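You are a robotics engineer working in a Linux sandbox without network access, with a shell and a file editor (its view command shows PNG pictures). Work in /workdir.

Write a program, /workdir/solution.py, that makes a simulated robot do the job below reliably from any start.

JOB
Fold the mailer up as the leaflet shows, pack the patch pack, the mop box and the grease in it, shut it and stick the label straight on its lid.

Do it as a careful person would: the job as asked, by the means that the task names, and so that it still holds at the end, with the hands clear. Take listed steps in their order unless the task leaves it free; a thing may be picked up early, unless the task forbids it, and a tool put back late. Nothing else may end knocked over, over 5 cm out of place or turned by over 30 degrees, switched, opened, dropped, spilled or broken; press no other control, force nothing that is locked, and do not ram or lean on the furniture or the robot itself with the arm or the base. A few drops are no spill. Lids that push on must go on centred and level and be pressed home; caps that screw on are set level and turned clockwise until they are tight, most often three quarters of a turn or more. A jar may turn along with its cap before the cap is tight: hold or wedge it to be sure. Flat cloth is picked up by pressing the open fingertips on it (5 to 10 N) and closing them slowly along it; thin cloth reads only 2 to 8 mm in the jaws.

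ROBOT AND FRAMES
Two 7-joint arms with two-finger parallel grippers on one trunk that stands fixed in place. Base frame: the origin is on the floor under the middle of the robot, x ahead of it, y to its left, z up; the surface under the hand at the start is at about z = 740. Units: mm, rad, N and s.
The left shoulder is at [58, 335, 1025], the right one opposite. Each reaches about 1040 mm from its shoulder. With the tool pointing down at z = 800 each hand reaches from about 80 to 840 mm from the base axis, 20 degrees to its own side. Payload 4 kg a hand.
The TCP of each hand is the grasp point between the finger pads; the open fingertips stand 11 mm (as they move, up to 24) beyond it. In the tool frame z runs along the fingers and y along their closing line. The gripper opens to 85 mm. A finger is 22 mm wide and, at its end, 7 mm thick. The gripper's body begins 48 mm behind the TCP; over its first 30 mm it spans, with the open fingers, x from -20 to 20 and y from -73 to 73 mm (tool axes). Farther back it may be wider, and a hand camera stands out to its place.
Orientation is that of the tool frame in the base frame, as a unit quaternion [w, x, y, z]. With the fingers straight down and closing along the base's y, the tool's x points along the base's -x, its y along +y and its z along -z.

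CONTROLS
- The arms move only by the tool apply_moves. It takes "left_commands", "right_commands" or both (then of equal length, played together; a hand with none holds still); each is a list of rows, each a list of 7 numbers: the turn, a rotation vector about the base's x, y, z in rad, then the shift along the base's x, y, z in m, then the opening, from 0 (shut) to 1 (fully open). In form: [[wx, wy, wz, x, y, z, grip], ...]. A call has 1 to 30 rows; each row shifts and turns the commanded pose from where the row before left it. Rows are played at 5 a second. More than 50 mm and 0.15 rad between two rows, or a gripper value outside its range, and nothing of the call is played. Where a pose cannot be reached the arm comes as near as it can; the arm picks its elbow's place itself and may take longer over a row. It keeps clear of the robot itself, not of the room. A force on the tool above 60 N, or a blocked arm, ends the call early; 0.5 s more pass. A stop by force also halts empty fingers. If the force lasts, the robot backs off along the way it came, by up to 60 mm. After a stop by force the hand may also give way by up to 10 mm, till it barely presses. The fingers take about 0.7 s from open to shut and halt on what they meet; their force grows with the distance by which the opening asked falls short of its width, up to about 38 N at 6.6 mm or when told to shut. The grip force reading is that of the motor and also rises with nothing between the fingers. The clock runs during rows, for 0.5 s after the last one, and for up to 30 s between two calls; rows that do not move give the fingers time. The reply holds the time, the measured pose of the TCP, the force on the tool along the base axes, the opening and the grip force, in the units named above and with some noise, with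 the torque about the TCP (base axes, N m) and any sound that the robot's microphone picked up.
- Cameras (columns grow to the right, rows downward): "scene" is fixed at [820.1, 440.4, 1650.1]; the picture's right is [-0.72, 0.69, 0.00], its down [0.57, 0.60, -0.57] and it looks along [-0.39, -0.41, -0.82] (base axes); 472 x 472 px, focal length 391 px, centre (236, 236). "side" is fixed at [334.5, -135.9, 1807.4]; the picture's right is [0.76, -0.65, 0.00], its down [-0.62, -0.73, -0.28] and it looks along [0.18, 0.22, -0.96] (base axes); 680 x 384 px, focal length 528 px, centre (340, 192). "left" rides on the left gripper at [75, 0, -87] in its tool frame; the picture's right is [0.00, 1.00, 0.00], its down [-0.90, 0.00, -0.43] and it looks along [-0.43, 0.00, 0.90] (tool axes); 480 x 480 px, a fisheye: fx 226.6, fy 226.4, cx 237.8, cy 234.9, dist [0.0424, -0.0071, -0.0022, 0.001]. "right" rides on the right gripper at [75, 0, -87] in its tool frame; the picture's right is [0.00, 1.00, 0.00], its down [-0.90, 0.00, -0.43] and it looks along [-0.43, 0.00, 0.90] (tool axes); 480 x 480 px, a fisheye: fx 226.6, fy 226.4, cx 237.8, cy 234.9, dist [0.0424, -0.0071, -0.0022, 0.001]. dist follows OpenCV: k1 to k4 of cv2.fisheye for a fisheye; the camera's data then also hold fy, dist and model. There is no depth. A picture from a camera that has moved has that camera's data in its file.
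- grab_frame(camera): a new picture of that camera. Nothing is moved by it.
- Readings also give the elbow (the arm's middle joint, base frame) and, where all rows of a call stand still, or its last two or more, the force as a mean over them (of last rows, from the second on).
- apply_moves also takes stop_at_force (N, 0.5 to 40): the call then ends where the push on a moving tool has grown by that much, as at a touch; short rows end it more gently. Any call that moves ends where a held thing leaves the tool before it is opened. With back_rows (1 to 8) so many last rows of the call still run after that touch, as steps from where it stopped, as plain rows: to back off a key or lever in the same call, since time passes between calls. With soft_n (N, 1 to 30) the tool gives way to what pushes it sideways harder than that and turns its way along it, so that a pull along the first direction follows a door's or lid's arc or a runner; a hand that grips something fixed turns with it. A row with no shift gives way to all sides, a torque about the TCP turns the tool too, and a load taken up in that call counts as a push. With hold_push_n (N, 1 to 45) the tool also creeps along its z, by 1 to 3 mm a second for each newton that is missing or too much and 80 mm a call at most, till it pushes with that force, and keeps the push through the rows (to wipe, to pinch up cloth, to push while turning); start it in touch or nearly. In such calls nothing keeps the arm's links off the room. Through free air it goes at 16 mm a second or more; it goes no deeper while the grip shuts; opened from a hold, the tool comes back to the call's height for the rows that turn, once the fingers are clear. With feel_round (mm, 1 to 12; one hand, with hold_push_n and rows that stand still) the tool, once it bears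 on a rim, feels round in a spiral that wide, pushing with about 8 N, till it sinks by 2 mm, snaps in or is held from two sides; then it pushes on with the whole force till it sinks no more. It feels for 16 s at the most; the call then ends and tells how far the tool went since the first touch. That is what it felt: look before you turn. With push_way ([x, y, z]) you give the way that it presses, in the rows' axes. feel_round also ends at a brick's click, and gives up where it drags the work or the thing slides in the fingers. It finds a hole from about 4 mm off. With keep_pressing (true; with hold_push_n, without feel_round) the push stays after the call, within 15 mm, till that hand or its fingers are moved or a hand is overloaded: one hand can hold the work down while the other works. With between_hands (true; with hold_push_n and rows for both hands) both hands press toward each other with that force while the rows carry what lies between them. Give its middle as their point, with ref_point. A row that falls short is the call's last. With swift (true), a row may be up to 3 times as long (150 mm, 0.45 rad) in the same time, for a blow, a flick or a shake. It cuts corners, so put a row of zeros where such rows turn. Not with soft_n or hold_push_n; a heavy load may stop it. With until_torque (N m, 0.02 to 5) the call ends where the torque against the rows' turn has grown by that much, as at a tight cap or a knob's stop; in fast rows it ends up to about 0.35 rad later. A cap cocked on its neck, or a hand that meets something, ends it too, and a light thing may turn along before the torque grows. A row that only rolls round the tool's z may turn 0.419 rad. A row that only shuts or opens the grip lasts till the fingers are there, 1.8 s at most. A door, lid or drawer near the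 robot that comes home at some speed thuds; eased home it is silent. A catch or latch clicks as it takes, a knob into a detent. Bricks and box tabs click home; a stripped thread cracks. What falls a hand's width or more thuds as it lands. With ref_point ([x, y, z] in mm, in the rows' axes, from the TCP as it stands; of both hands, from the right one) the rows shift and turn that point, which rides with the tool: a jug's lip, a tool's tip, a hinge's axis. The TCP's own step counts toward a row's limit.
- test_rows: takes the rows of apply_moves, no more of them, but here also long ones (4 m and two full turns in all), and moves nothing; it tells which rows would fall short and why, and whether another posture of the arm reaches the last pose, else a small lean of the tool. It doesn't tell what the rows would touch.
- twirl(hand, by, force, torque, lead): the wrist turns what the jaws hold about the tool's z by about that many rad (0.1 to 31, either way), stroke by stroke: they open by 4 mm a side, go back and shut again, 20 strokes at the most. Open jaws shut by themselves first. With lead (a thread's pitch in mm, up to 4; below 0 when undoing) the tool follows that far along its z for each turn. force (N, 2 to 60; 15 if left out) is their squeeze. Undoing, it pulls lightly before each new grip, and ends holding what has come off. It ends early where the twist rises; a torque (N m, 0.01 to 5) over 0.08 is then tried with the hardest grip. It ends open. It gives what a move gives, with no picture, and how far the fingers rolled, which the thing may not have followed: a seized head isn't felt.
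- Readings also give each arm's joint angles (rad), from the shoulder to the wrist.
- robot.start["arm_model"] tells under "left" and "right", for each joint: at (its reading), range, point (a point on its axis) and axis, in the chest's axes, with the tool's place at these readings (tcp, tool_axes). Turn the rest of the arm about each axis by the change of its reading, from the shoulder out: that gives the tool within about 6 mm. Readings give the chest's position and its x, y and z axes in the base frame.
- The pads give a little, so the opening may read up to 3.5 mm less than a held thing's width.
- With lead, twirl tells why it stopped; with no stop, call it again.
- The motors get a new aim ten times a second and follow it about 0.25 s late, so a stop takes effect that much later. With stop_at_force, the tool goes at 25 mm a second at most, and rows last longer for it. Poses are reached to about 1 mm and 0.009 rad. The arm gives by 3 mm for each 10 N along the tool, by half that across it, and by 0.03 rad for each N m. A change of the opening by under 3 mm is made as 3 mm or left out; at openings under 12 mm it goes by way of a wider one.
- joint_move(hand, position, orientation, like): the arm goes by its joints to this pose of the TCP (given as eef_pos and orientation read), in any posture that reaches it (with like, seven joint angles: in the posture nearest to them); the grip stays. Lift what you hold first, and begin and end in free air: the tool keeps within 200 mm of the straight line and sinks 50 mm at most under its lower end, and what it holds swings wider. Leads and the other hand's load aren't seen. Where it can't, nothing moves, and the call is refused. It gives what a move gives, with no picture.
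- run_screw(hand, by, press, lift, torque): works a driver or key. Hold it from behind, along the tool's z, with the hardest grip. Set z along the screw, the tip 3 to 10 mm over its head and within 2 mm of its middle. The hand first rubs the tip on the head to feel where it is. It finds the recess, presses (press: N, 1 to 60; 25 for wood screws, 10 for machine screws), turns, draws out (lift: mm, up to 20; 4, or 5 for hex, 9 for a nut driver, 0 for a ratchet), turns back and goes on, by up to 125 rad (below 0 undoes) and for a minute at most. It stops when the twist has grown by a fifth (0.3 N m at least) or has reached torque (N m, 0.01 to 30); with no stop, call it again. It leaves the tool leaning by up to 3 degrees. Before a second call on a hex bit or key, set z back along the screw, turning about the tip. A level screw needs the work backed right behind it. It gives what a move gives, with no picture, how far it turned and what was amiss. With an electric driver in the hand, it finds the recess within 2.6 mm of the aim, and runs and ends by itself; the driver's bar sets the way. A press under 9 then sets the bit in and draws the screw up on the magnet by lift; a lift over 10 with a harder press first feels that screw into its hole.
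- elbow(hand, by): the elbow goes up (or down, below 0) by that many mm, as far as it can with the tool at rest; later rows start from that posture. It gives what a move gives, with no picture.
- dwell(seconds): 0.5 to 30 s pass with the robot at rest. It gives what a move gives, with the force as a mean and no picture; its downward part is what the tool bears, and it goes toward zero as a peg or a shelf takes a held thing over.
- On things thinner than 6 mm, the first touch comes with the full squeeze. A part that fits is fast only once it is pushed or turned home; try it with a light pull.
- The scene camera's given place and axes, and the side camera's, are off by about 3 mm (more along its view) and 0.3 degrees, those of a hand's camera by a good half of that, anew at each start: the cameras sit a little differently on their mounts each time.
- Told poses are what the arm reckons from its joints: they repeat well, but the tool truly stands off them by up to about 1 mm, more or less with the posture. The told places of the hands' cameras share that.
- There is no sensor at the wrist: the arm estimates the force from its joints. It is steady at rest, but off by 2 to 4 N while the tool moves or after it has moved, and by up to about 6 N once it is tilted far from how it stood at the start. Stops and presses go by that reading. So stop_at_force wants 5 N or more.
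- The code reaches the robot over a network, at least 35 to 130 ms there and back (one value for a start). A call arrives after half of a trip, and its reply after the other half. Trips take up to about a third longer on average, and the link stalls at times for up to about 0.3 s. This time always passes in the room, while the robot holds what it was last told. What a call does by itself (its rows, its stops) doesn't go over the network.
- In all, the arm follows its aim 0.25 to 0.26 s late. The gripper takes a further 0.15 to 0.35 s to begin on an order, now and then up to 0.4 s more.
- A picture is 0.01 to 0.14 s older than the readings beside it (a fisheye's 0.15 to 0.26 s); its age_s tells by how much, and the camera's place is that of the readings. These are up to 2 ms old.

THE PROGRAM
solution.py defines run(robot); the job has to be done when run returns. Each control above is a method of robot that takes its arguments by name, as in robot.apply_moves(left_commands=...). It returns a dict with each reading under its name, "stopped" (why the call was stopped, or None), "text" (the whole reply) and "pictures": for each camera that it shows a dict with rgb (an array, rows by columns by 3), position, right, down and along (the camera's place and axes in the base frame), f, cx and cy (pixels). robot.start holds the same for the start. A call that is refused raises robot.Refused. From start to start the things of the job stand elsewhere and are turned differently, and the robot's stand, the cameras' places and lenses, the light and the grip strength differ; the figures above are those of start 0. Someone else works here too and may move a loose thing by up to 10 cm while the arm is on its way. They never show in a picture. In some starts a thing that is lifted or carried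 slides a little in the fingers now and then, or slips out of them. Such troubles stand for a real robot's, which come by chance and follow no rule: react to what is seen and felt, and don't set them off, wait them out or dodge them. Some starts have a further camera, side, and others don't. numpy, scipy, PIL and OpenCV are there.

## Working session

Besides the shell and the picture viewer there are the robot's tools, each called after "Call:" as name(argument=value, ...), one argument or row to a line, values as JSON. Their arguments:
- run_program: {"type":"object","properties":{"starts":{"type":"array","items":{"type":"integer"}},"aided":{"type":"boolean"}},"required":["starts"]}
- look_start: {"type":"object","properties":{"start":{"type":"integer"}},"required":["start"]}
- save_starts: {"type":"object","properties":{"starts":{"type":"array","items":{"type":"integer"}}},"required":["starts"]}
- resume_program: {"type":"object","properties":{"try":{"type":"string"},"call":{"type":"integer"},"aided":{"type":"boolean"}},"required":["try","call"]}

Start 0 reads:
time: 0.0
left_eef_pos: [495.7, 222.0, 1030.4]
left_orientation: [0.001, 0.0, 1.0, 0.001]
left_force: [0.0, 0.0, 0.0]
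left_wrist_torque: [0.0, 0.0, 0.0]
left_opening: 85.2
left_grasp_force: 0.1
left_joint angles: [-0.344, 0.51, -0.946, 1.454, 0.417, 1.388, 2.525]
left_elbow: [245.9, 405.1, 1395.3]
right_eef_pos: [438.2, -136.2, 1075.1]
right_orientation: [-0.001, -0.001, 1.0, 0.0]
right_force: [0.0, 0.0, 0.0]
right_wrist_torque: [0.0, 0.0, 0.0]
right_opening: 85.2
right_grasp_force: 0.2
right_joint angles: [-0.003, 0.347, -0.684, 1.422, 0.218, 1.449, 2.466]
right_elbow: [199.9, -336.9, 1422.0]
chest position: [0.2, 0.0, 1024.9]
chest axes: [[1.0, 0.0004, 0.0], [-0.0004, 1.0, 0.0], [0.0, 0.0, 1.0]]
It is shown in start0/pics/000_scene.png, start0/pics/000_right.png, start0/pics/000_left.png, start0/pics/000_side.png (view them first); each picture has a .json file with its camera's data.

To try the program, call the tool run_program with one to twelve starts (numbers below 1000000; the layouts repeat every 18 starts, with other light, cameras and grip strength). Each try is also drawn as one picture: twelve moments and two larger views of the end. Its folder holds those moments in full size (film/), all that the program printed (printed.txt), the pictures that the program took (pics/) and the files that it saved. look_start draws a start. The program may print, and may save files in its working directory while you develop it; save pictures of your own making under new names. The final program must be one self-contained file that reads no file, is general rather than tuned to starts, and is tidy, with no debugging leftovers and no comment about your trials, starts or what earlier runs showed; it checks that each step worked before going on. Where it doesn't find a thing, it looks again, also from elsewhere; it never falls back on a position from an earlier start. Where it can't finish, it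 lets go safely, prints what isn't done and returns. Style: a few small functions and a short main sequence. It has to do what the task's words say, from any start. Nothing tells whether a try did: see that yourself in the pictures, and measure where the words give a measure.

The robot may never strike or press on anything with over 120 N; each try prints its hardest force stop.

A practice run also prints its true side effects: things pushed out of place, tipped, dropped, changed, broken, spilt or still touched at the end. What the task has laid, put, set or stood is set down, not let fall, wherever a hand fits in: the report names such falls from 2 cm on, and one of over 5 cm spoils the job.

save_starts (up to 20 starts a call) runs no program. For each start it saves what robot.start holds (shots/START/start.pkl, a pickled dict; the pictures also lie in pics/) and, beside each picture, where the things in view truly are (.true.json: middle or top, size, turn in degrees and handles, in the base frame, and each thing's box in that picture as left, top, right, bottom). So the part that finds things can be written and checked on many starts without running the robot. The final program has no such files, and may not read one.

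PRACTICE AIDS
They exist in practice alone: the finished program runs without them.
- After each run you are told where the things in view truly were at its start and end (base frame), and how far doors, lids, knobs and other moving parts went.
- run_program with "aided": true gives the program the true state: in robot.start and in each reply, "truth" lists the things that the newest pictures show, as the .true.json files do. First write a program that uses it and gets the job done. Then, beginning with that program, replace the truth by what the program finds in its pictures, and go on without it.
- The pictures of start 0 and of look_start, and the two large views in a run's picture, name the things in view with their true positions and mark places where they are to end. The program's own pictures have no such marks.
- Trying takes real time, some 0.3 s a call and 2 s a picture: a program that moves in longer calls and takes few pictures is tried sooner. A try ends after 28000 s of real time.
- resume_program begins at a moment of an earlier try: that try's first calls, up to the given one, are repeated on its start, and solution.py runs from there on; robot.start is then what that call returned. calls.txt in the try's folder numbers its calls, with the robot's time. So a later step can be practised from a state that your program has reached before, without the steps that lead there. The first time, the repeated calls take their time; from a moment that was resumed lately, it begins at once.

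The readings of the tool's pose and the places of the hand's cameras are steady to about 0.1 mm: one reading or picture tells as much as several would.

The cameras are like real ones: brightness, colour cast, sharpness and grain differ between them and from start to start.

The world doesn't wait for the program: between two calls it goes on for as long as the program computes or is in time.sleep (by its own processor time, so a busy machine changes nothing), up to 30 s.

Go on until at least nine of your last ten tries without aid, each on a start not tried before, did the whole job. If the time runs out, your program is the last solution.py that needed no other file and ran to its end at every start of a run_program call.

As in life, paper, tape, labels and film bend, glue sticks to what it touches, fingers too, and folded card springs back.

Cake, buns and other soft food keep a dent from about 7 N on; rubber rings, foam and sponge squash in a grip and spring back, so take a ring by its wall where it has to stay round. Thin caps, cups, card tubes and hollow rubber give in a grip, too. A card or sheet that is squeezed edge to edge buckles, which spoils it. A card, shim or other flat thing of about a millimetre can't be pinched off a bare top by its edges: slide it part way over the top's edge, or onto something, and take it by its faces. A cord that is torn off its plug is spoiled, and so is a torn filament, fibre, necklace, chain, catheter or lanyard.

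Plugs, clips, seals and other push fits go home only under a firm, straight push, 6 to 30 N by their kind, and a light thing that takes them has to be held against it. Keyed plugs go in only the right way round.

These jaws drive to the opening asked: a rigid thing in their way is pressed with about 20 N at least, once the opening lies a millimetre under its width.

```bash
cd /workdir; ls -laR . | head -50; cat start0/pics/*.json; python3 -V; nproc; free -g
```

```text
.:
total 16
drwxr-xr-x  4 agent agent 4096 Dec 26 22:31 .
drwxr-xr-x 22 root  root  4096 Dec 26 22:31 ..
drwxr-xr-x  2 agent agent 4096 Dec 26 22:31 pics
drwxr-xr-x  3 agent agent 4096 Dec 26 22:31 start0

./pics:
total 8
drwxr-xr-x 2 agent agent 4096 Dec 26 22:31 .
drwxr-xr-x 4 agent agent 4096 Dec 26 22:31 ..

./start0:
total 12
drwxr-xr-x 3 agent agent 4096 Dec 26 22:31 .
drwxr-xr-x 4 agent agent 4096 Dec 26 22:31 ..
drwxr-xr-x 2 agent agent 4096 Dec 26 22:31 pics

./start0/pics:
total 1400
drwxr-xr-x 2 agent agent   4096 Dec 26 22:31 .
drwxr-xr-x 3 agent agent   4096 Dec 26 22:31 ..
-rw-r--r-- 1 agent agent    268 Jan  1  1970 000_left.json
-rw-r--r-- 1 agent agent 370274 Jan  1  1970 000_left.png
-rw-r--r-- 1 agent agent    270 Jan  1  1970 000_right.json
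-rw-r--r-- 1 agent agent 272142 Jan  1  1970 000_right.png
-rw-r--r-- 1 agent agent    196 Jan  1  1970 000_scene.json
-rw-r--r-- 1 agent agent 340377 Jan  1  1970 000_scene.png
-rw-r--r-- 1 agent agent    195 Jan  1  1970 000_side.json
-rw-r--r-- 1 agent agent 414729 Jan  1  1970 000_side.png
{"position": [421.9, 222.6, 1118.5], "right": [0.0002, 1.0, 0.0037], "down": [0.902, -0.0018, 0.4317], "along": [0.4317, 0.0033, -0.9019], "f": 226.6, "cx": 237.8, "cy": 234.9, "fy": 226.4, "dist": [0.0424, -0.0071, -0.0022, 0.001], "model": "fisheye", "age_s": 0.229}{"position": [362.9, -136.6, 1162.6], "right": [-0.0022, 1.0, 0.0014], "down": [0.9031, 0.0014, 0.4295], "along": [0.4295, 0.0021, -0.9031], "f": 226.6, "cx": 237.8, "cy": 234.9, "fy": 226.4, "dist": [0.0424, -0.0071, -0.0022, 0.001], "model": "fisheye", "age_s": 0.228}{"position": [820.1, 440.4, 1650.1], "right": [-0.7244, 0.6893, 0.0], "down": [0.5679, 0.5968, -0.5669], "along": [-0.3908, -0.4107, -0.8238], "f": 390.9, "cx": 236.0, "cy": 236.0, "age_s": 0.081}{"position": [334.5, -135.9, 1807.4], "right": [0.76, -0.6499, 0.0], "down": [-0.6232, -0.7287, -0.2839], "along": [0.1845, 0.2158, -0.9588], "f": 527.5, "cx": 340.0, "cy": 192.0, "age_s": 0.058}Python 3.13.15
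2
               total        used        free      shared  buff/cache   available
Mem:               3           0           3           0           0           3
Swap:              0           0           0
```

View /workdir/start0/pics/000_scene.png

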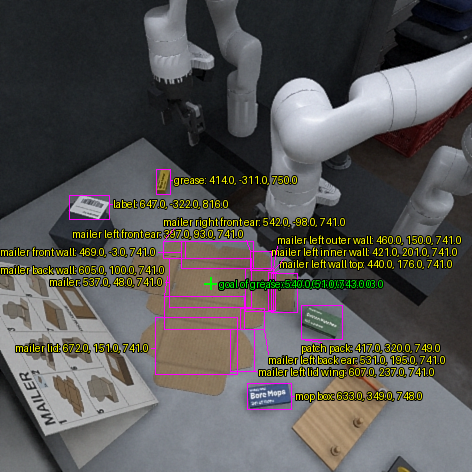

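View /workdir/start0/pics/000_side.png

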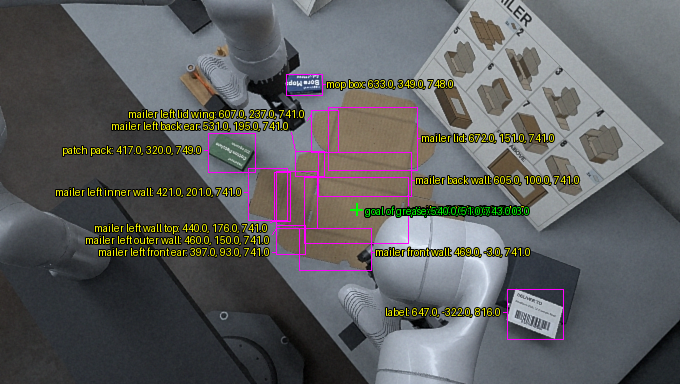

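View /workdir/start0/pics/000_left.png

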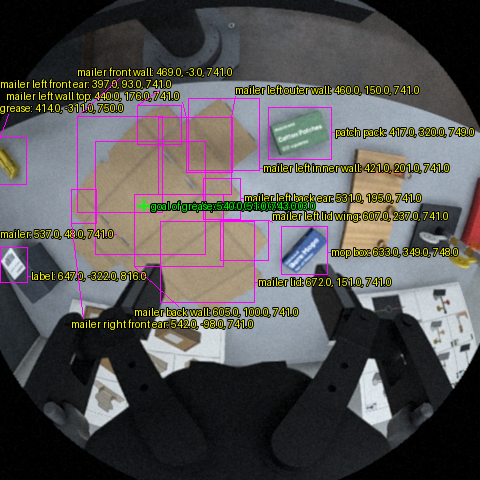

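View /workdir/start0/pics/000_right.png

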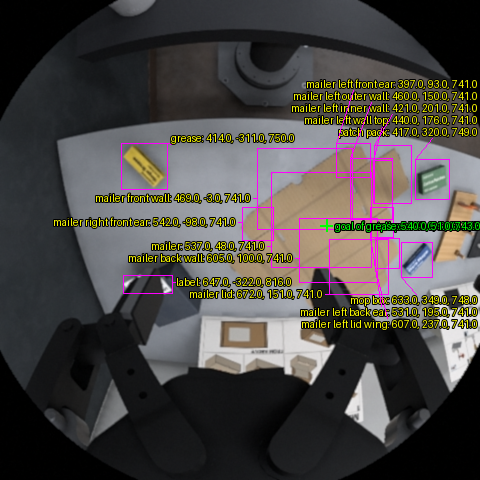

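Call:
save_starts(
  starts=[0,1,2,3,4,5,6,7,8,9,10,11,12,13,14,15,16,17],
)

```text
shots/0: start.pkl, pics/000_scene.true.json, pics/000_right.true.json, pics/000_left.true.json, pics/000_side.true.json
shots/1: start.pkl, pics/000_scene.true.json, pics/000_right.true.json, pics/000_left.true.json, pics/000_side.true.json
shots/2: start.pkl, pics/000_scene.true.json, pics/000_right.true.json, pics/000_left.true.json, pics/000_side.true.json
shots/3: start.pkl, pics/000_scene.true.json, pics/000_right.true.json, pics/000_left.true.json, pics/000_side.true.json
shots/4: start.pkl, pics/000_scene.true.json, pics/000_right.true.json, pics/000_left.true.json, pics/000_side.true.json
shots/5: start.pkl, pics/000_scene.true.json, pics/000_right.true.json, pics/000_left.true.json, pics/000_side.true.json
shots/6: start.pkl, pics/000_scene.true.json, pics/000_right.true.json, pics/000_left.true.json, pics/000_side.true.json
shots/7: start.pkl, pics/000_scene.true.json, pics/000_right.true.json, pics/000_left.true.json, pics/000_side.true.json
shots/8: start.pkl, pics/000_scene.true.json, pics/000_right.true.json, pics/000_left.true.json, pics/000_side.true.json
shots/9: start.pkl, pics/000_scene.true.json, pics/000_right.true.json, pics/000_left.true.json, pics/000_side.true.json
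shots/10: start.pkl, pics/000_scene.true.json, pics/000_right.true.json, pics/000_left.true.json, pics/000_side.true.json
shots/11: start.pkl, pics/000_scene.true.json, pics/000_right.true.json, pics/000_left.true.json, pics/000_side.true.json
shots/12: start.pkl, pics/000_scene.true.json, pics/000_right.true.json, pics/000_left.true.json, pics/000_side.true.json
shots/13: start.pkl, pics/000_scene.true.json, pics/000_right.true.json, pics/000_left.true.json, pics/000_side.true.json
shots/14: start.pkl, pics/000_scene.true.json, pics/000_right.true.json, pics/000_left.true.json, pics/000_side.true.json
shots/15: start.pkl, pics/000_scene.true.json, pics/000_right.true.json, pics/000_left.true.json, pics/000_side.true.json
shots/16: start.pkl, pics/000_scene.true.json, pics/000_right.true.json, pics/000_left.true.json, pics/000_side.true.json
shots/17: start.pkl, pics/000_scene.true.json, pics/000_right.true.json, pics/000_left.true.json, pics/000_side.true.json
```

```bash
cd /workdir; ls -la shots/0 shots/0/pics; for c in scene side left right; do echo $c; cat shots/0/pics/000_$c.true.json; echo; done; python3 -c "
import pickle
d=pickle.load(open('shots/0/start.pkl','rb'))
for k,v in d.items():
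    if k!='pictures': print(k,v)
for k,v in d['pictures'].items(): print(k,{a:(b if a!='rgb' else b.shape) for a,b in v.items()})
"; pip list 2>/dev/null
```

```text
shots/0:
total 2788
drwxr-xr-x  3 agent agent    4096 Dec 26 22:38 .
drwxr-xr-x 20 agent agent    4096 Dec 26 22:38 ..
drwxr-xr-x  2 agent agent    4096 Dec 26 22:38 pics
-rw-r--r--  1 agent agent 2839362 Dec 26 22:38 start.pkl

shots/0/pics:
total 1384
drwxr-xr-x 2 agent agent   4096 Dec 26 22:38 .
drwxr-xr-x 3 agent agent   4096 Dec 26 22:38 ..
-rw-r--r-- 1 agent agent    268 Jan  1  1970 000_left.json
-rw-r--r-- 1 agent agent 366540 Jan  1  1970 000_left.png
-rw-r--r-- 1 agent agent   3208 Jan  1  1970 000_left.true.json
-rw-r--r-- 1 agent agent    270 Jan  1  1970 000_right.json
-rw-r--r-- 1 agent agent 253487 Jan  1  1970 000_right.png
-rw-r--r-- 1 agent agent   3217 Jan  1  1970 000_right.true.json
-rw-r--r-- 1 agent agent    196 Jan  1  1970 000_scene.json
-rw-r--r-- 1 agent agent 332929 Jan  1  1970 000_scene.png
-rw-r--r-- 1 agent agent   3216 Jan  1  1970 000_scene.true.json
-rw-r--r-- 1 agent agent    195 Jan  1  1970 000_side.json
-rw-r--r-- 1 agent agent 413989 Jan  1  1970 000_side.png
-rw-r--r-- 1 agent agent   3157 Jan  1  1970 000_side.true.json
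scene
{"time_s": 0.0, "things": [{"name": "mailer", "centre": [537.0, 48.0, 741.0], "size": [196.0, 113.0, 3.0], "yaw": -53.0, "tilt": 0, "foot_top_z": [740.0, 743.0], "box": [169, 258, 251, 307]}, {"name": "patch pack", "centre": [417.0, 320.0, 749.0], "size": [85.0, 50.0, 18.0], "yaw": 112.0, "tilt": 0, "foot_top_z": [740.0, 758.0], "box": [301, 305, 342, 339]}, {"name": "mailer inside", "top": [540.0, 51.0, 743.0], "size": [152.0, 86.0], "yaw": -53.0}, {"name": "mop box", "centre": [633.0, 349.0, 748.0], "size": [90.0, 40.0, 17.0], "yaw": 144.0, "tilt": 0, "foot_top_z": [740.0, 757.0], "box": [247, 383, 291, 409]}, {"name": "grease", "centre": [414.0, -311.0, 750.0], "size": [85.0, 28.0, 20.0], "yaw": -138.0, "tilt": 0, "foot_top_z": [740.0, 760.0], "box": [156, 169, 170, 194]}, {"name": "label", "centre": [647.0, -322.0, 816.0], "size": [90.0, 60.0, 0.0], "yaw": -62.0, "tilt": 0, "foot_top_z": [815.0, 816.0], "box": [69, 195, 109, 219]}, {"name": "mailer left back ear", "centre": [531.0, 195.0, 741.0], "handles": [[517.0, 208.0, 741.0]], "moves": "turns", "axis": [0.8, 0.6, 0.0], "pivot": [548.0, 176.0, 741.0], "now": 0.0, "shut_open": [90.0, 0.0], "box": [240, 308, 264, 329]}, {"name": "mailer left wall top", "centre": [440.0, 176.0, 741.0], "moves": "turns", "axis": [0.8, 0.6, 0.0], "pivot": [442.0, 173.0, 741.0], "now": 0.0, "shut_open": [90.0, 0.0], "box": [268, 272, 275, 310]}, {"name": "mailer left inner wall", "centre": [421.0, 201.0, 741.0], "handles": [[408.0, 217.0, 741.0]], "moves": "turns", "axis": [0.8, 0.6, 0.0], "pivot": [438.0, 178.0, 741.0], "now": 0.0, "shut_open": [90.0, 0.0], "box": [271, 273, 297, 312]}, {"name": "mailer left outer wall", "centre": [460.0, 150.0, 741.0], "moves": "turns", "axis": [0.8, 0.6, 0.0], "pivot": [477.0, 127.0, 741.0], "now":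 -0.0, "shut_open": [90.0, 0.0], "box": [245, 268, 273, 311]}, {"name": "mailer left lid wing", "centre": [607.0, 237.0, 741.0], "handles": [[605.0, 260.0, 741.0]], "moves": "turns", "axis": [0.8, 0.6, 0.0], "pivot": [618.0, 219.0, 741.0], "now": 0.0, "shut_open": [90.0, 0.0], "box": [230, 329, 254, 371]}, {"name": "mailer left front ear", "centre": [397.0, 93.0, 741.0], "handles": [[389.0, 111.0, 741.0]], "moves": "turns", "axis": [0.8, 0.6, 0.0], "pivot": [411.0, 72.0, 741.0], "now": -0.0, "shut_open": [90.0, 0.0], "box": [250, 251, 271, 270]}, {"name": "mailer back wall", "centre": [605.0, 100.0, 741.0], "moves": "turns", "axis": [0.6, -0.8, 0.0], "pivot": [582.0, 82.0, 741.0], "now": -0.0, "shut_open": [90.0, 0.0], "box": [164, 296, 244, 329]}, {"name": "mailer lid", "centre": [672.0, 151.0, 741.0], "moves": "turns", "axis": [0.6, -0.8, 0.0], "pivot": [628.0, 117.0, 741.0], "now": -0.0, "shut_open": [90.0, 0.0], "box": [155, 317, 237, 374]}, {"name": "mailer right front ear", "centre": [542.0, -98.0, 741.0], "handles": [[557.0, -111.0, 741.0]], "moves": "turns", "axis": [-0.8, -0.6, 0.0], "pivot": [525.0, -80.0, 741.0], "now": -0.0, "shut_open": [90.0, 0.0], "box": [163, 241, 185, 258]}, {"name": "mailer front wall", "centre": [469.0, -3.0, 741.0], "moves": "turns", "axis": [-0.6, 0.8, 0.0], "pivot": [492.0, 14.0, 741.0], "now": 0.0, "shut_open": [90.0, 0.0], "box": [181, 241, 253, 268]}]}
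side
{"time_s": 0.0, "things": [{"name": "mailer", "centre": [537.0, 48.0, 741.0], "size": [196.0, 113.0, 3.0], "yaw": -53.0, "tilt": 0, "foot_top_z": [740.0, 743.0], "box": [304, 177, 408, 243]}, {"name": "patch pack", "centre": [417.0, 320.0, 749.0], "size": [85.0, 50.0, 18.0], "yaw": 112.0, "tilt": 0, "foot_top_z": [740.0, 758.0], "box": [208, 133, 255, 172]}, {"name": "mailer inside", "top": [540.0, 51.0, 743.0], "size": [152.0, 86.0], "yaw": -53.0}, {"name": "mop box", "centre": [633.0, 349.0, 748.0], "size": [90.0, 40.0, 17.0], "yaw": 144.0, "tilt": 0, "foot_top_z": [740.0, 757.0], "box": [286, 74, 322, 95]}, {"name": "grease", "centre": [414.0, -311.0, 750.0], "size": [85.0, 28.0, 20.0], "yaw": -138.0, "tilt": 0, "foot_top_z": [740.0, 760.0]}, {"name": "label", "centre": [647.0, -322.0, 816.0], "size": [90.0, 60.0, 0.0], "yaw": -62.0, "tilt": 0, "foot_top_z": [815.0, 816.0], "box": [507, 289, 563, 339]}, {"name": "mailer left back ear", "centre": [531.0, 195.0, 741.0], "handles": [[517.0, 208.0, 741.0]], "moves": "turns", "axis": [0.8, 0.6, 0.0], "pivot": [548.0, 176.0, 741.0], "now": 0.0, "shut_open": [90.0, 0.0], "box": [295, 151, 324, 176]}, {"name": "mailer left wall top", "centre": [440.0, 176.0, 741.0], "moves": "turns", "axis": [0.8, 0.6, 0.0], "pivot": [442.0, 173.0, 741.0], "now": 0.0, "shut_open": [90.0, 0.0], "box": [274, 172, 290, 221]}, {"name": "mailer left inner wall", "centre": [421.0, 201.0, 741.0], "handles": [[408.0, 217.0, 741.0]], "moves": "turns", "axis": [0.8, 0.6, 0.0], "pivot": [438.0, 178.0, 741.0], "now": 0.0, "shut_open": [90.0, 0.0], "box": [248, 168, 287, 220]}, {"name": "mailer left outer wall", "centre": [460.0, 150.0, 741.0], "moves": "turns", "axis": [0.8, 0.6, 0.0], "pivot": [477.0, 127.0, 741.0], "now": -0.0, "shut_open": [90.0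, 0.0], "box": [276, 171, 317, 228]}, {"name": "mailer left lid wing", "centre": [607.0, 237.0, 741.0], "handles": [[605.0, 260.0, 741.0]], "moves": "turns", "axis": [0.8, 0.6, 0.0], "pivot": [618.0, 219.0, 741.0], "now": 0.0, "shut_open": [90.0, 0.0], "box": [311, 110, 338, 152]}, {"name": "mailer left front ear", "centre": [397.0, 93.0, 741.0], "handles": [[389.0, 111.0, 741.0]], "moves": "turns", "axis": [0.8, 0.6, 0.0], "pivot": [411.0, 72.0, 741.0], "now": -0.0, "shut_open": [90.0, 0.0], "box": [276, 225, 305, 254]}, {"name": "mailer back wall", "centre": [605.0, 100.0, 741.0], "moves": "turns", "axis": [0.6, -0.8, 0.0], "pivot": [582.0, 82.0, 741.0], "now": -0.0, "shut_open": [90.0, 0.0], "box": [318, 152, 411, 196]}, {"name": "mailer lid", "centre": [672.0, 151.0, 741.0], "moves": "turns", "axis": [0.6, -0.8, 0.0], "pivot": [628.0, 117.0, 741.0], "now": -0.0, "shut_open": [90.0, 0.0], "box": [328, 107, 417, 170]}, {"name": "mailer right front ear", "centre": [542.0, -98.0, 741.0], "handles": [[557.0, -111.0, 741.0]], "moves": "turns", "axis": [-0.8, -0.6, 0.0], "pivot": [525.0, -80.0, 741.0], "now": -0.0, "shut_open": [90.0, 0.0]}, {"name": "mailer front wall", "centre": [469.0, -3.0, 741.0], "moves": "turns", "axis": [-0.6, 0.8, 0.0], "pivot": [492.0, 14.0, 741.0], "now": 0.0, "shut_open": [90.0, 0.0], "box": [299, 228, 371, 270]}]}
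left
{"time_s": 0.0, "things": [{"name": "mailer", "centre": [537.0, 48.0, 741.0], "size": [196.0, 113.0, 3.0], "yaw": -53.0, "tilt": 0, "foot_top_z": [740.0, 743.0], "box": [95, 141, 205, 254]}, {"name": "patch pack", "centre": [417.0, 320.0, 749.0], "size": [85.0, 50.0, 18.0], "yaw": 112.0, "tilt": 0, "foot_top_z": [740.0, 758.0], "box": [268, 107, 331, 159]}, {"name": "mailer inside", "top": [540.0, 51.0, 743.0], "size": [152.0, 86.0], "yaw": -53.0}, {"name": "mop box", "centre": [633.0, 349.0, 748.0], "size": [90.0, 40.0, 17.0], "yaw": 144.0, "tilt": 0, "foot_top_z": [740.0, 757.0], "box": [281, 226, 327, 274]}, {"name": "grease", "centre": [414.0, -311.0, 750.0], "size": [85.0, 28.0, 20.0], "yaw": -138.0, "tilt": 0, "foot_top_z": [740.0, 760.0], "box": [-10, 137, 26, 184]}, {"name": "label", "centre": [647.0, -322.0, 816.0], "size": [90.0, 60.0, 0.0], "yaw": -62.0, "tilt": 0, "foot_top_z": [815.0, 816.0], "box": [0, 247, 27, 282]}, {"name": "mailer left back ear", "centre": [531.0, 195.0, 741.0], "handles": [[517.0, 208.0, 741.0]], "moves": "turns", "axis": [0.8, 0.6, 0.0], "pivot": [548.0, 176.0, 741.0], "now": 0.0, "shut_open": [90.0, 0.0], "box": [203, 178, 240, 219]}, {"name": "mailer left wall top", "centre": [440.0, 176.0, 741.0], "moves": "turns", "axis": [0.8, 0.6, 0.0], "pivot": [442.0, 173.0, 741.0], "now": 0.0, "shut_open": [90.0, 0.0], "box": [186, 117, 232, 172]}, {"name": "mailer left inner wall", "centre": [421.0, 201.0, 741.0], "handles": [[408.0, 217.0, 741.0]], "moves": "turns", "axis": [0.8, 0.6, 0.0], "pivot": [438.0, 178.0, 741.0], "now": 0.0, "shut_open": [90.0, 0.0], "box": [188, 98, 259, 170]}, {"name": "mailer left outer wall", "centre": [460.0, 150.0, 741.0], "moves": "turns", "axis": [0.8, 0.6, 0.0], "pivot": [477.0, 127.0, 741.0], "now":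 -0.0, "shut_open": [90.0, 0.0], "box": [158, 117, 231, 194]}, {"name": "mailer left lid wing", "centre": [607.0, 237.0, 741.0], "handles": [[605.0, 260.0, 741.0]], "moves": "turns", "axis": [0.8, 0.6, 0.0], "pivot": [618.0, 219.0, 741.0], "now": 0.0, "shut_open": [90.0, 0.0], "box": [220, 220, 268, 260]}, {"name": "mailer left front ear", "centre": [397.0, 93.0, 741.0], "handles": [[389.0, 111.0, 741.0]], "moves": "turns", "axis": [0.8, 0.6, 0.0], "pivot": [411.0, 72.0, 741.0], "now": -0.0, "shut_open": [90.0, 0.0], "box": [137, 105, 181, 144]}, {"name": "mailer back wall", "centre": [605.0, 100.0, 741.0], "moves": "turns", "axis": [0.6, -0.8, 0.0], "pivot": [582.0, 82.0, 741.0], "now": -0.0, "shut_open": [90.0, 0.0], "box": [134, 194, 223, 266]}, {"name": "mailer lid", "centre": [672.0, 151.0, 741.0], "moves": "turns", "axis": [0.6, -0.8, 0.0], "pivot": [628.0, 117.0, 741.0], "now": -0.0, "shut_open": [90.0, 0.0], "box": [160, 221, 254, 302]}, {"name": "mailer right front ear", "centre": [542.0, -98.0, 741.0], "handles": [[557.0, -111.0, 741.0]], "moves": "turns", "axis": [-0.8, -0.6, 0.0], "pivot": [525.0, -80.0, 741.0], "now": -0.0, "shut_open": [90.0, 0.0], "box": [71, 189, 96, 223]}, {"name": "mailer front wall", "centre": [469.0, -3.0, 741.0], "moves": "turns", "axis": [-0.6, 0.8, 0.0], "pivot": [492.0, 14.0, 741.0], "now": 0.0, "shut_open": [90.0, 0.0], "box": [77, 116, 162, 212]}]}
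right
{"time_s": 0.0, "things": [{"name": "mailer", "centre": [537.0, 48.0, 741.0], "size": [196.0, 113.0, 3.0], "yaw": -53.0, "tilt": 0, "foot_top_z": [740.0, 743.0], "box": [271, 172, 371, 267]}, {"name": "patch pack", "centre": [417.0, 320.0, 749.0], "size": [85.0, 50.0, 18.0], "yaw": 112.0, "tilt": 0, "foot_top_z": [740.0, 758.0], "box": [415, 159, 449, 199]}, {"name": "mailer inside", "top": [540.0, 51.0, 743.0], "size": [152.0, 86.0], "yaw": -53.0}, {"name": "mop box", "centre": [633.0, 349.0, 748.0], "size": [90.0, 40.0, 17.0], "yaw": 144.0, "tilt": 0, "foot_top_z": [740.0, 757.0], "box": [401, 242, 432, 277]}, {"name": "grease", "centre": [414.0, -311.0, 750.0], "size": [85.0, 28.0, 20.0], "yaw": -138.0, "tilt": 0, "foot_top_z": [740.0, 760.0], "box": [121, 143, 167, 189]}, {"name": "label", "centre": [647.0, -322.0, 816.0], "size": [90.0, 60.0, 0.0], "yaw": -62.0, "tilt": 0, "foot_top_z": [815.0, 816.0], "box": [123, 275, 172, 293]}, {"name": "mailer left back ear", "centre": [531.0, 195.0, 741.0], "handles": [[517.0, 208.0, 741.0]], "moves": "turns", "axis": [0.8, 0.6, 0.0], "pivot": [548.0, 176.0, 741.0], "now": 0.0, "shut_open": [90.0, 0.0], "box": [370, 207, 393, 237]}, {"name": "mailer left wall top", "centre": [440.0, 176.0, 741.0], "moves": "turns", "axis": [0.8, 0.6, 0.0], "pivot": [442.0, 173.0, 741.0], "now": 0.0, "shut_open": [90.0, 0.0], "box": [373, 160, 392, 203]}, {"name": "mailer left inner wall", "centre": [421.0, 201.0, 741.0], "handles": [[408.0, 217.0, 741.0]], "moves": "turns", "axis": [0.8, 0.6, 0.0], "pivot": [438.0, 178.0, 741.0], "now": 0.0, "shut_open": [90.0, 0.0], "box": [374, 145, 411, 203]}, {"name": "mailer left outer wall", "centre": [460.0, 150.0, 741.0], "moves": "turns", "axis": [0.8, 0.6, 0.0], "pivot": [477.0, 127.0, 741.0],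 "now": -0.0, "shut_open": [90.0, 0.0], "box": [350, 158, 392, 219]}, {"name": "mailer left lid wing", "centre": [607.0, 237.0, 741.0], "handles": [[605.0, 260.0, 741.0]], "moves": "turns", "axis": [0.8, 0.6, 0.0], "pivot": [618.0, 219.0, 741.0], "now": 0.0, "shut_open": [90.0, 0.0], "box": [375, 238, 399, 268]}, {"name": "mailer left front ear", "centre": [397.0, 93.0, 741.0], "handles": [[389.0, 111.0, 741.0]], "moves": "turns", "axis": [0.8, 0.6, 0.0], "pivot": [411.0, 72.0, 741.0], "now": -0.0, "shut_open": [90.0, 0.0], "box": [336, 143, 370, 177]}, {"name": "mailer back wall", "centre": [605.0, 100.0, 741.0], "moves": "turns", "axis": [0.6, -0.8, 0.0], "pivot": [582.0, 82.0, 741.0], "now": -0.0, "shut_open": [90.0, 0.0], "box": [299, 218, 377, 282]}, {"name": "mailer lid", "centre": [672.0, 151.0, 741.0], "moves": "turns", "axis": [0.6, -0.8, 0.0], "pivot": [628.0, 117.0, 741.0], "now": -0.0, "shut_open": [90.0, 0.0], "box": [329, 239, 388, 294]}, {"name": "mailer right front ear", "centre": [542.0, -98.0, 741.0], "handles": [[557.0, -111.0, 741.0]], "moves": "turns", "axis": [-0.8, -0.6, 0.0], "pivot": [525.0, -80.0, 741.0], "now": -0.0, "shut_open": [90.0, 0.0], "box": [242, 207, 273, 240]}, {"name": "mailer front wall", "centre": [469.0, -3.0, 741.0], "moves": "turns", "axis": [-0.6, 0.8, 0.0], "pivot": [492.0, 14.0, 741.0], "now": 0.0, "shut_open": [90.0, 0.0], "box": [257, 148, 352, 229]}]}
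stopped None
text time: 0.0
left_eef_pos: [495.7, 222.0, 1030.4]
left_orientation: [0.001, 0.0, 1.0, 0.001]
left_force: [0.0, 0.0, 0.0]
left_wrist_torque: [0.0, 0.0, 0.0]
left_opening: 85.2
left_grasp_force: 0.1
left_joint angles: [-0.344, 0.51, -0.946, 1.454, 0.417, 1.388, 2.525]
left_elbow: [245.9, 405.1, 1395.3]
right_eef_pos: [438.2, -136.2, 1075.1]
right_orientation: [-0.001, -0.001, 1.0, 0.0]
right_force: [0.0, 0.0, 0.0]
right_wrist_torque: [0.0, 0.0, 0.0]
right_opening: 85.2
right_grasp_force: 0.2
right_joint angles: [-0.003, 0.347, -0.684, 1.422, 0.218, 1.449, 2.466]
right_elbow: [199.9, -336.9, 1422.0]
chest position: [0.2, 0.0, 1024.9]
chest axes: [[1.0, 0.0004, 0.0], [-0.0004, 1.0, 0.0], [0.0, 0.0, 1.0]]
time 0.0
left_eef_pos [495.7, 222.0, 1030.4]
left_orientation [0.001, 0.0, 1.0, 0.001]
left_force [0.0, 0.0, 0.0]
left_wrist_torque [0.0, 0.0, 0.0]
left_opening 85.2
left_grasp_force 0.1
left_joint angles [-0.344, 0.51, -0.946, 1.454, 0.417, 1.388, 2.525]
left_elbow [245.9, 405.1, 1395.3]
right_eef_pos [438.2, -136.2, 1075.1]
right_orientation [-0.001, -0.001, 1.0, 0.0]
right_force [0.0, 0.0, 0.0]
right_wrist_torque [0.0, 0.0, 0.0]
right_opening 85.2
right_grasp_force 0.2
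right_joint angles [-0.003, 0.347, -0.684, 1.422, 0.218, 1.449, 2.466]
right_elbow [199.9, -336.9, 1422.0]
chest position [0.2, 0.0, 1024.9]
chest axes [[1.0, 0.0004, 0.0], [-0.0004, 1.0, 0.0], [0.0, 0.0, 1.0]]
arm_model {'left': {'at': [-0.34418, 0.50981, -0.94597, 1.45438, 0.41661, 1.38771, 2.52549], 'range': [[-3.05433, 3.05433], [-2.19911, 2.19911], [-3.05433, 3.05433], [0.03491, 2.53073], [-3.05433, 3.05433], [-2.04204, 2.04204], [-3.05433, 3.05433]], 'point': [[60.0, 330.0, -128.4], [58.2, 335.1, 0.0], [152.7, 375.7, 183.6], [246.3, 405.3, 369.8], [410.6, 281.9, 334.3], [495.5, 221.5, 315.0], [495.6, 221.7, 147.6]], 'axis': [[0.0, 0.0, -1.0], [-0.3374, 0.9414, 0.0], [0.4594, 0.1646, 0.8728], [0.4691, 0.7895, -0.3958], [0.8025, -0.5681, -0.1821], [0.5781, 0.8159, 0.0022], [0.0013, 0.0018, -1.0]], 'slides': [False, False, False, False, False, False, False], 'tcp': [495.8, 221.9, 5.5], 'tool_axes': [[-1.0, 0.0004, -0.0013], [0.0004, 1.0, 0.0018], [0.0013, 0.0018, -1.0]]}, 'right': {'at': [-0.00297, 0.34802, -0.68399, 1.42262, 0.21834, 1.44932, 2.46528], 'range': [[-3.05433, 3.05433], [-2.19911, 2.19911], [-3.05433, 3.05433], [0.03491, 2.53073], [-3.05433, 3.05433], [-2.04204, 2.04204], [-3.05433, 3.05433]], 'point': [[60.0, -330.0, -128.4], [60.0, -335.4, 0.0], [131.7, -342.0, 197.8], [199.7, -337.2, 396.9], [357.0, -202.5, 372.8], [438.7, -136.4, 359.8], [438.4, -136.3, 192.3]], 'axis': [[0.0, 0.0, 1.0], [0.0029, 1.0, 0.0], [-0.341, 0.001, -0.9401], [-0.5918, 0.7768, 0.2155], [-0.7728, -0.6227, 0.1225], [-0.6274, 0.7787, 0.0005], [0.0013, 0.0004, 1.0]], 'slides': [False, False, False, False, False, False, False], 'tcp': [438.2, -136.4, 50.3], 'tool_axes': [[-1.0, -0.002, 0.0013], [-0.002, 1.0, -0.0004], [-0.0013, -0.0004, -1.0]]}}
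scene {'position': array([ 820.1,  440.4, 1650.1]), 'right': array([-0.7244,  0.6893,  0.    ]), 'down': array([ 0.5679,  0.5968, -0.5669]), 'along': array([-0.3908, -0.4107, -0.8238]), 'f': 390.9, 'cx': 236.0, 'cy': 236.0, 'age_s': 0.081, 'rgb': (472, 472, 3)}
right {'position': array([ 362.9, -136.6, 1162.6]), 'right': array([-0.0022,  1.    ,  0.0014]), 'down': array([0.9031, 0.0014, 0.4295]), 'along': array([ 0.4295,  0.0021, -0.9031]), 'f': 226.6, 'cx': 237.8, 'cy': 234.9, 'fy': 226.4, 'dist': array([ 0.0424, -0.0071, -0.0022,  0.001 ]), 'model': 'fisheye', 'age_s': 0.228, 'rgb': (480, 480, 3)}
left {'position': array([ 421.9,  222.6, 1118.5]), 'right': array([2.0e-04, 1.0e+00, 3.7e-03]), 'down': array([ 0.902 , -0.0018,  0.4317]), 'along': array([ 0.4317,  0.0033, -0.9019]), 'f': 226.6, 'cx': 237.8, 'cy': 234.9, 'fy': 226.4, 'dist': array([ 0.0424, -0.0071, -0.0022,  0.001 ]), 'model': 'fisheye', 'age_s': 0.229, 'rgb': (480, 480, 3)}
side {'position': array([ 334.5, -135.9, 1807.4]), 'right': array([ 0.76  , -0.6499,  0.    ]), 'down': array([-0.6232, -0.7287, -0.2839]), 'along': array([ 0.1845,  0.2158, -0.9588]), 'f': 527.5, 'cx': 340.0, 'cy': 192.0, 'age_s': 0.058, 'rgb': (384, 680, 3)}
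```

```bash
cd /workdir; mkdir -p tmp; cat > tmp/mont.py <<'E'
import cv2, numpy as np, json
for cam,name in (('scene','a'),('side','b'),('left','c'),('right','d')):
    ims=[cv2.imread(f'shots/{i}/pics/000_{cam}.png') for i in range(18)]
    ims=[cv2.resize(im,(480,480 if cam!='side' else 272)) for im in ims]
    for k in range(2):
        rows=[np.hstack(ims[k*9+r*3:k*9+r*3+3]) for r in range(3)]
        cv2.imwrite(f'tmp/m_{cam}{k}.png',np.vstack(rows))
for i in range(18):
    t={}
    for c in ('scene','side','left','right'):
        for x in json.load(open(f'shots/{i}/pics/000_{c}.true.json'))['things']: t[x['name']]=x
    print(i)
    for n,x in t.items():
        if 'moves' in x: continue
        print('   ',n,x.get('centre',x.get('top')),x['size'],x['yaw'],x.get('tilt'))
    print('   ',[n for n in t if 'moves' in t[n]])
E
python3 tmp/mont.py
```

```text
0
    mailer [537.0, 48.0, 741.0] [196.0, 113.0, 3.0] -53.0 0
    patch pack [417.0, 320.0, 749.0] [85.0, 50.0, 18.0] 112.0 0
    mailer inside [540.0, 51.0, 743.0] [152.0, 86.0] -53.0 None
    mop box [633.0, 349.0, 748.0] [90.0, 40.0, 17.0] 144.0 0
    grease [414.0, -311.0, 750.0] [85.0, 28.0, 20.0] -138.0 0
    label [647.0, -322.0, 816.0] [90.0, 60.0, 0.0] -62.0 0
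    ['mailer left back ear', 'mailer left wall top', 'mailer left inner wall', 'mailer left outer wall', 'mailer left lid wing', 'mailer left front ear', 'mailer back wall', 'mailer lid', 'mailer right front ear', 'mailer front wall']
1
    mailer [436.0, -46.0, 741.0] [196.0, 113.0, 3.0] -106.0 0
    patch pack [397.0, 239.0, 749.0] [85.0, 50.0, 18.0] -7.0 0
    mailer inside [440.0, -47.0, 743.0] [152.0, 86.0] -106.0 None
    mop box [505.0, 311.0, 748.0] [90.0, 40.0, 17.0] -136.0 0
    grease [664.0, -246.0, 750.0] [85.0, 28.0, 20.0] -162.0 0
    label [569.0, -370.0, 816.0] [90.0, 60.0, 0.0] -105.0 0
    label feeder [620.0, -383.0, 777.0] [120.0, 118.0, 75.0] -105.0 0
    ['mailer right lid wing', 'mailer right back ear', 'mailer left inner wall', 'mailer right inner wall', 'mailer right wall top', 'mailer left wall top', 'mailer right outer wall', 'mailer left outer wall', 'mailer lid']
2
    mailer [513.0, 11.0, 741.0] [196.0, 113.0, 3.0] -86.0 0
    patch pack [447.0, 342.0, 749.0] [85.0, 50.0, 18.0] -74.0 0
    mailer inside [517.0, 12.0, 743.0] [152.0, 86.0] -86.0 None
    mop box [643.0, 298.0, 748.0] [90.0, 40.0, 17.0] 56.0 0
    grease [442.0, -358.0, 750.0] [85.0, 28.0, 20.0] 132.0 0
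    label [603.0, -298.0, 816.0] [90.0, 60.0, 0.0] -112.0 0
    ['mailer left wall top', 'mailer left outer wall', 'mailer left inner wall', 'mailer left back ear', 'mailer left front ear', 'mailer right inner wall', 'mailer right wall top', 'mailer right outer wall', 'mailer right front ear', 'mailer left lid wing']
3
    mailer [700.0, 21.0, 741.0] [196.0, 113.0, 3.0] 108.0 0
    patch pack [473.0, 372.0, 749.0] [85.0, 50.0, 18.0] 90.0 0
    mailer inside [696.0, 20.0, 743.0] [152.0, 86.0] 108.0 None
    mop box [494.0, 198.0, 748.0] [90.0, 40.0, 17.0] 158.0 0
    grease [508.0, -207.0, 750.0] [85.0, 28.0, 20.0] 6.0 0
    label [618.0, -292.0, 816.0] [90.0, 60.0, 0.0] -97.0 0
    pitted paddle [515.0, 525.0, 778.0] [100.0, 20.0, 45.0] -90.0 2
    label feeder [671.0, -298.0, 777.0] [120.0, 118.0, 75.0] -97.0 0
    ['mailer right inner wall', 'mailer right wall top', 'mailer right outer wall', 'mailer right back ear', 'mailer left lid wing', 'mailer right lid wing', 'mailer right front ear', 'mailer tuck flap']
4
    mailer [433.0, 39.0, 741.0] [196.0, 113.0, 3.0] -113.0 0
    patch pack [564.0, 335.0, 749.0] [85.0, 50.0, 18.0] -40.0 0
    mailer inside [437.0, 38.0, 743.0] [152.0, 86.0] -113.0 None
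    mop box [450.0, 368.0, 748.0] [90.0, 40.0, 17.0] 4.0 0
    grease [465.0, -180.0, 750.0] [85.0, 28.0, 20.0] -40.0 0
    label [463.0, -292.0, 816.0] [90.0, 60.0, 0.0] -123.0 0
    label feeder [507.0, -321.0, 777.0] [120.0, 118.0, 75.0] -123.0 0
    ['mailer right lid wing', 'mailer right back ear', 'mailer right inner wall', 'mailer right wall top', 'mailer right outer wall', 'mailer left inner wall', 'mailer left wall top', 'mailer lid', 'mailer left front ear']
5
    mailer [472.0, 7.0, 741.0] [196.0, 113.0, 3.0] -90.0 0
    patch pack [482.0, 299.0, 749.0] [85.0, 50.0, 18.0] -138.0 0
    mailer inside [476.0, 7.0, 743.0] [152.0, 86.0] -90.0 None
    mop box [617.0, 242.0, 748.0] [90.0, 40.0, 17.0] 76.0 0
    grease [625.0, -383.0, 750.0] [85.0, 28.0, 20.0] -116.0 0
    label [710.0, -419.0, 816.0] [90.0, 60.0, 0.0] -76.0 0
    label feeder [761.0, -406.0, 777.0] [120.0, 118.0, 75.0] -76.0 0
    ['mailer right inner wall', 'mailer right wall top', 'mailer left outer wall', 'mailer left front ear', 'mailer left wall top', 'mailer left inner wall', 'mailer right back ear', 'mailer left back ear', 'mailer right outer wall']
6
    mailer [508.0, 17.0, 741.0] [196.0, 113.0, 3.0] 73.0 0
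    patch pack [397.0, 326.0, 749.0] [85.0, 50.0, 18.0] -86.0 0
    mailer inside [504.0, 18.0, 743.0] [152.0, 86.0] 73.0 None
    mop box [546.0, 376.0, 748.0] [90.0, 40.0, 17.0] 170.0 0
    grease [369.0, -291.0, 750.0] [85.0, 28.0, 20.0] -125.0 0
    label [479.0, -291.0, 816.0] [90.0, 60.0, 0.0] -91.0 0
    label feeder [532.0, -293.0, 777.0] [120.0, 118.0, 75.0] -91.0 0
    ['mailer left inner wall', 'mailer left wall top', 'mailer left outer wall', 'mailer left back ear', 'mailer left front ear', 'mailer right back ear', 'mailer right inner wall', 'mailer right wall top', 'mailer right lid wing']
7
    mailer [494.0, 89.0, 741.0] [196.0, 113.0, 3.0] -95.0 0
    patch pack [748.0, 287.0, 749.0] [85.0, 50.0, 18.0] -80.0 0
    mailer inside [498.0, 88.0, 743.0] [152.0, 86.0] -95.0 None
    mop box [573.0, 363.0, 748.0] [90.0, 40.0, 17.0] -7.0 0
    grease [495.0, -216.0, 750.0] [85.0, 28.0, 20.0] -25.0 0
    label [557.0, -344.0, 816.0] [90.0, 60.0, 0.0] -99.0 0
    label feeder [610.0, -353.0, 777.0] [120.0, 118.0, 75.0] -99.0 0
    ['mailer left inner wall', 'mailer left wall top', 'mailer left outer wall', 'mailer left front ear', 'mailer right inner wall', 'mailer right wall top', 'mailer left back ear', 'mailer right outer wall', 'mailer right back ear']
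8
    mailer [438.0, -82.0, 741.0] [196.0, 113.0, 3.0] -77.0 0
    patch pack [589.0, 193.0, 749.0] [85.0, 50.0, 18.0] -118.0 0
    mailer inside [442.0, -81.0, 743.0] [152.0, 86.0] -77.0 None
    mop box [450.0, 253.0, 748.0] [90.0, 40.0, 17.0] 36.0 0
    grease [409.0, -413.0, 750.0] [85.0, 28.0, 20.0] 108.0 0
    label [515.0, -357.0, 816.0] [90.0, 60.0, 0.0] -72.0 0
    label feeder [565.0, -340.0, 777.0] [120.0, 118.0, 75.0] -72.0 0
    ['mailer left lid wing', 'mailer left back ear', 'mailer lid', 'mailer tuck flap', 'mailer back wall', 'mailer left outer wall', 'mailer left wall top', 'mailer left inner wall', 'mailer right inner wall']
9
    mailer [416.0, -9.0, 741.0] [196.0, 113.0, 3.0] -94.0 0
    patch pack [390.0, 305.0, 749.0] [85.0, 50.0, 18.0] -128.0 0
    mailer inside [420.0, -9.0, 743.0] [152.0, 86.0] -94.0 None
    mop box [498.0, 259.0, 748.0] [90.0, 40.0, 17.0] 5.0 0
    grease [549.0, -260.0, 750.0] [85.0, 28.0, 20.0] 65.0 0
    label [421.0, -470.0, 816.0] [90.0, 60.0, 0.0] -54.0 0
    label feeder [464.0, -439.0, 777.0] [120.0, 118.0, 75.0] -54.0 0
    ['mailer right inner wall', 'mailer right back ear', 'mailer right wall top', 'mailer right outer wall', 'mailer right lid wing', 'mailer right front ear', 'mailer back wall', 'mailer left wall top', 'mailer left outer wall']
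10
    mailer [463.0, -57.0, 741.0] [196.0, 113.0, 3.0] -107.0 0
    patch pack [542.0, 264.0, 749.0] [85.0, 50.0, 18.0] -107.0 0
    mailer inside [467.0, -58.0, 743.0] [152.0, 86.0] -107.0 None
    mop box [635.0, 199.0, 748.0] [90.0, 40.0, 17.0] -121.0 0
    grease [433.0, -342.0, 750.0] [85.0, 28.0, 20.0] -15.0 0
    label [543.0, -288.0, 816.0] [90.0, 60.0, 0.0] -106.0 0
    label feeder [594.0, -303.0, 777.0] [120.0, 118.0, 75.0] -106.0 0
    ['mailer left front ear', 'mailer left wall top', 'mailer left outer wall', 'mailer left inner wall', 'mailer right inner wall', 'mailer right wall top', 'mailer right back ear', 'mailer right outer wall', 'mailer left back ear']
11
    mailer [521.0, 54.0, 741.0] [196.0, 113.0, 3.0] -86.0 0
    patch pack [576.0, 365.0, 749.0] [85.0, 50.0, 18.0] -75.0 0
    mailer inside [525.0, 54.0, 743.0] [152.0, 86.0] -86.0 None
    mop box [473.0, 408.0, 748.0] [90.0, 40.0, 17.0] 77.0 0
    grease [593.0, -319.0, 750.0] [85.0, 28.0, 20.0] -99.0 0
    label [659.0, -306.0, 816.0] [90.0, 60.0, 0.0] -69.0 0
    label feeder [709.0, -286.0, 777.0] [120.0, 118.0, 75.0] -69.0 0
    ['mailer right inner wall', 'mailer right wall top', 'mailer right outer wall', 'mailer right front ear', 'mailer left inner wall', 'mailer left wall top', 'mailer right back ear', 'mailer left outer wall', 'mailer left front ear']
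12
    mailer [453.0, -43.0, 741.0] [196.0, 113.0, 3.0] 102.0 0
    patch pack [402.0, 263.0, 749.0] [85.0, 50.0, 18.0] -38.0 0
    mailer inside [449.0, -44.0, 743.0] [152.0, 86.0] 102.0 None
    mop box [645.0, 224.0, 748.0] [90.0, 40.0, 17.0] -95.0 0
    grease [378.0, -279.0, 750.0] [85.0, 28.0, 20.0] -131.0 0
    label [647.0, -331.0, 816.0] [90.0, 60.0, 0.0] -80.0 0
    label feeder [699.0, -322.0, 777.0] [120.0, 118.0, 75.0] -80.0 0
    ['mailer left wall top', 'mailer left inner wall', 'mailer left outer wall', 'mailer left front ear', 'mailer left back ear', 'mailer front wall', 'mailer right inner wall', 'mailer left lid wing', 'mailer back wall']
13
    mailer [510.0, -127.0, 741.0] [196.0, 113.0, 3.0] -18.0 0
    patch pack [358.0, 309.0, 749.0] [85.0, 50.0, 18.0] 92.0 0
    mailer inside [511.0, -123.0, 743.0] [152.0, 86.0] -18.0 None
    mop box [587.0, 254.0, 748.0] [90.0, 40.0, 17.0] -108.0 0
    grease [381.0, -433.0, 750.0] [85.0, 28.0, 20.0] -149.0 0
    label [533.0, -400.0, 816.0] [90.0, 60.0, 0.0] -90.0 0
    label feeder [586.0, -400.0, 777.0] [120.0, 118.0, 75.0] -90.0 0
    ['mailer right front ear', 'mailer left lid wing', 'mailer front wall', 'mailer left back ear', 'mailer lid', 'mailer tuck flap', 'mailer right outer wall', 'mailer right wall top', 'mailer back wall']
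14
    mailer [487.0, -108.0, 741.0] [196.0, 113.0, 3.0] -93.0 0
    patch pack [559.0, 220.0, 749.0] [85.0, 50.0, 18.0] -3.0 0
    mailer inside [491.0, -108.0, 743.0] [152.0, 86.0] -93.0 None
    mop box [706.0, 81.0, 748.0] [90.0, 40.0, 17.0] -21.0 0
    grease [472.0, -456.0, 750.0] [85.0, 28.0, 20.0] -100.0 0
    label [614.0, -341.0, 816.0] [90.0, 60.0, 0.0] -93.0 0
    label feeder [667.0, -343.0, 777.0] [120.0, 118.0, 75.0] -93.0 0
    ['mailer right inner wall', 'mailer right wall top', 'mailer right outer wall', 'mailer right back ear', 'mailer right front ear', 'mailer left inner wall', 'mailer left wall top', 'mailer left front ear', 'mailer left outer wall']
15
    mailer [548.0, 103.0, 741.0] [196.0, 113.0, 3.0] -103.0 0
    patch pack [451.0, 332.0, 749.0] [85.0, 50.0, 18.0] 78.0 0
    mailer inside [552.0, 102.0, 743.0] [152.0, 86.0] -103.0 None
    mop box [721.0, 328.0, 748.0] [90.0, 40.0, 17.0] -91.0 0
    grease [584.0, -190.0, 750.0] [85.0, 28.0, 20.0] 117.0 0
    label [692.0, -289.0, 816.0] [90.0, 60.0, 0.0] -112.0 0
    pitted paddle [515.0, 525.0, 778.0] [100.0, 20.0, 45.0] -90.0 2
    ['mailer left front ear', 'mailer left inner wall', 'mailer right inner wall', 'mailer left wall top', 'mailer right wall top', 'mailer left outer wall', 'mailer right outer wall', 'mailer right front ear', 'mailer right back ear']
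16
    mailer [449.0, -16.0, 741.0] [196.0, 113.0, 3.0] -90.0 0
    patch pack [604.0, 179.0, 749.0] [85.0, 50.0, 18.0] -58.0 0
    mailer inside [453.0, -16.0, 743.0] [152.0, 86.0] -90.0 None
    mop box [664.0, 294.0, 748.0] [90.0, 40.0, 17.0] -84.0 0
    grease [527.0, -419.0, 750.0] [85.0, 28.0, 20.0] 70.0 0
    label [626.0, -377.0, 816.0] [90.0, 60.0, 0.0] -70.0 0
    label feeder [676.0, -359.0, 777.0] [120.0, 118.0, 75.0] -70.0 0
    ['mailer left inner wall', 'mailer left wall top', 'mailer left back ear', 'mailer left outer wall', 'mailer right inner wall', 'mailer left lid wing', 'mailer right wall top', 'mailer left front ear', 'mailer right back ear']
17
    mailer [465.0, 83.0, 741.0] [196.0, 113.0, 3.0] -123.0 0
    patch pack [414.0, 268.0, 749.0] [85.0, 50.0, 18.0] -156.0 0
    mailer inside [468.0, 81.0, 743.0] [152.0, 86.0] -123.0 None
    mop box [545.0, 352.0, 748.0] [90.0, 40.0, 17.0] 12.0 0
    grease [427.0, -299.0, 750.0] [85.0, 28.0, 20.0] 163.0 0
    label [638.0, -273.0, 816.0] [90.0, 60.0, 0.0] -81.0 0
    pitted paddle [465.0, 475.0, 778.0] [100.0, 20.0, 45.0] -90.0 2
    label feeder [691.0, -265.0, 777.0] [120.0, 118.0, 75.0] -81.0 0
    ['mailer left front ear', 'mailer left wall top', 'mailer left outer wall', 'mailer left inner wall', 'mailer right lid wing', 'mailer front wall', 'mailer right back ear', 'mailer left back ear']
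```

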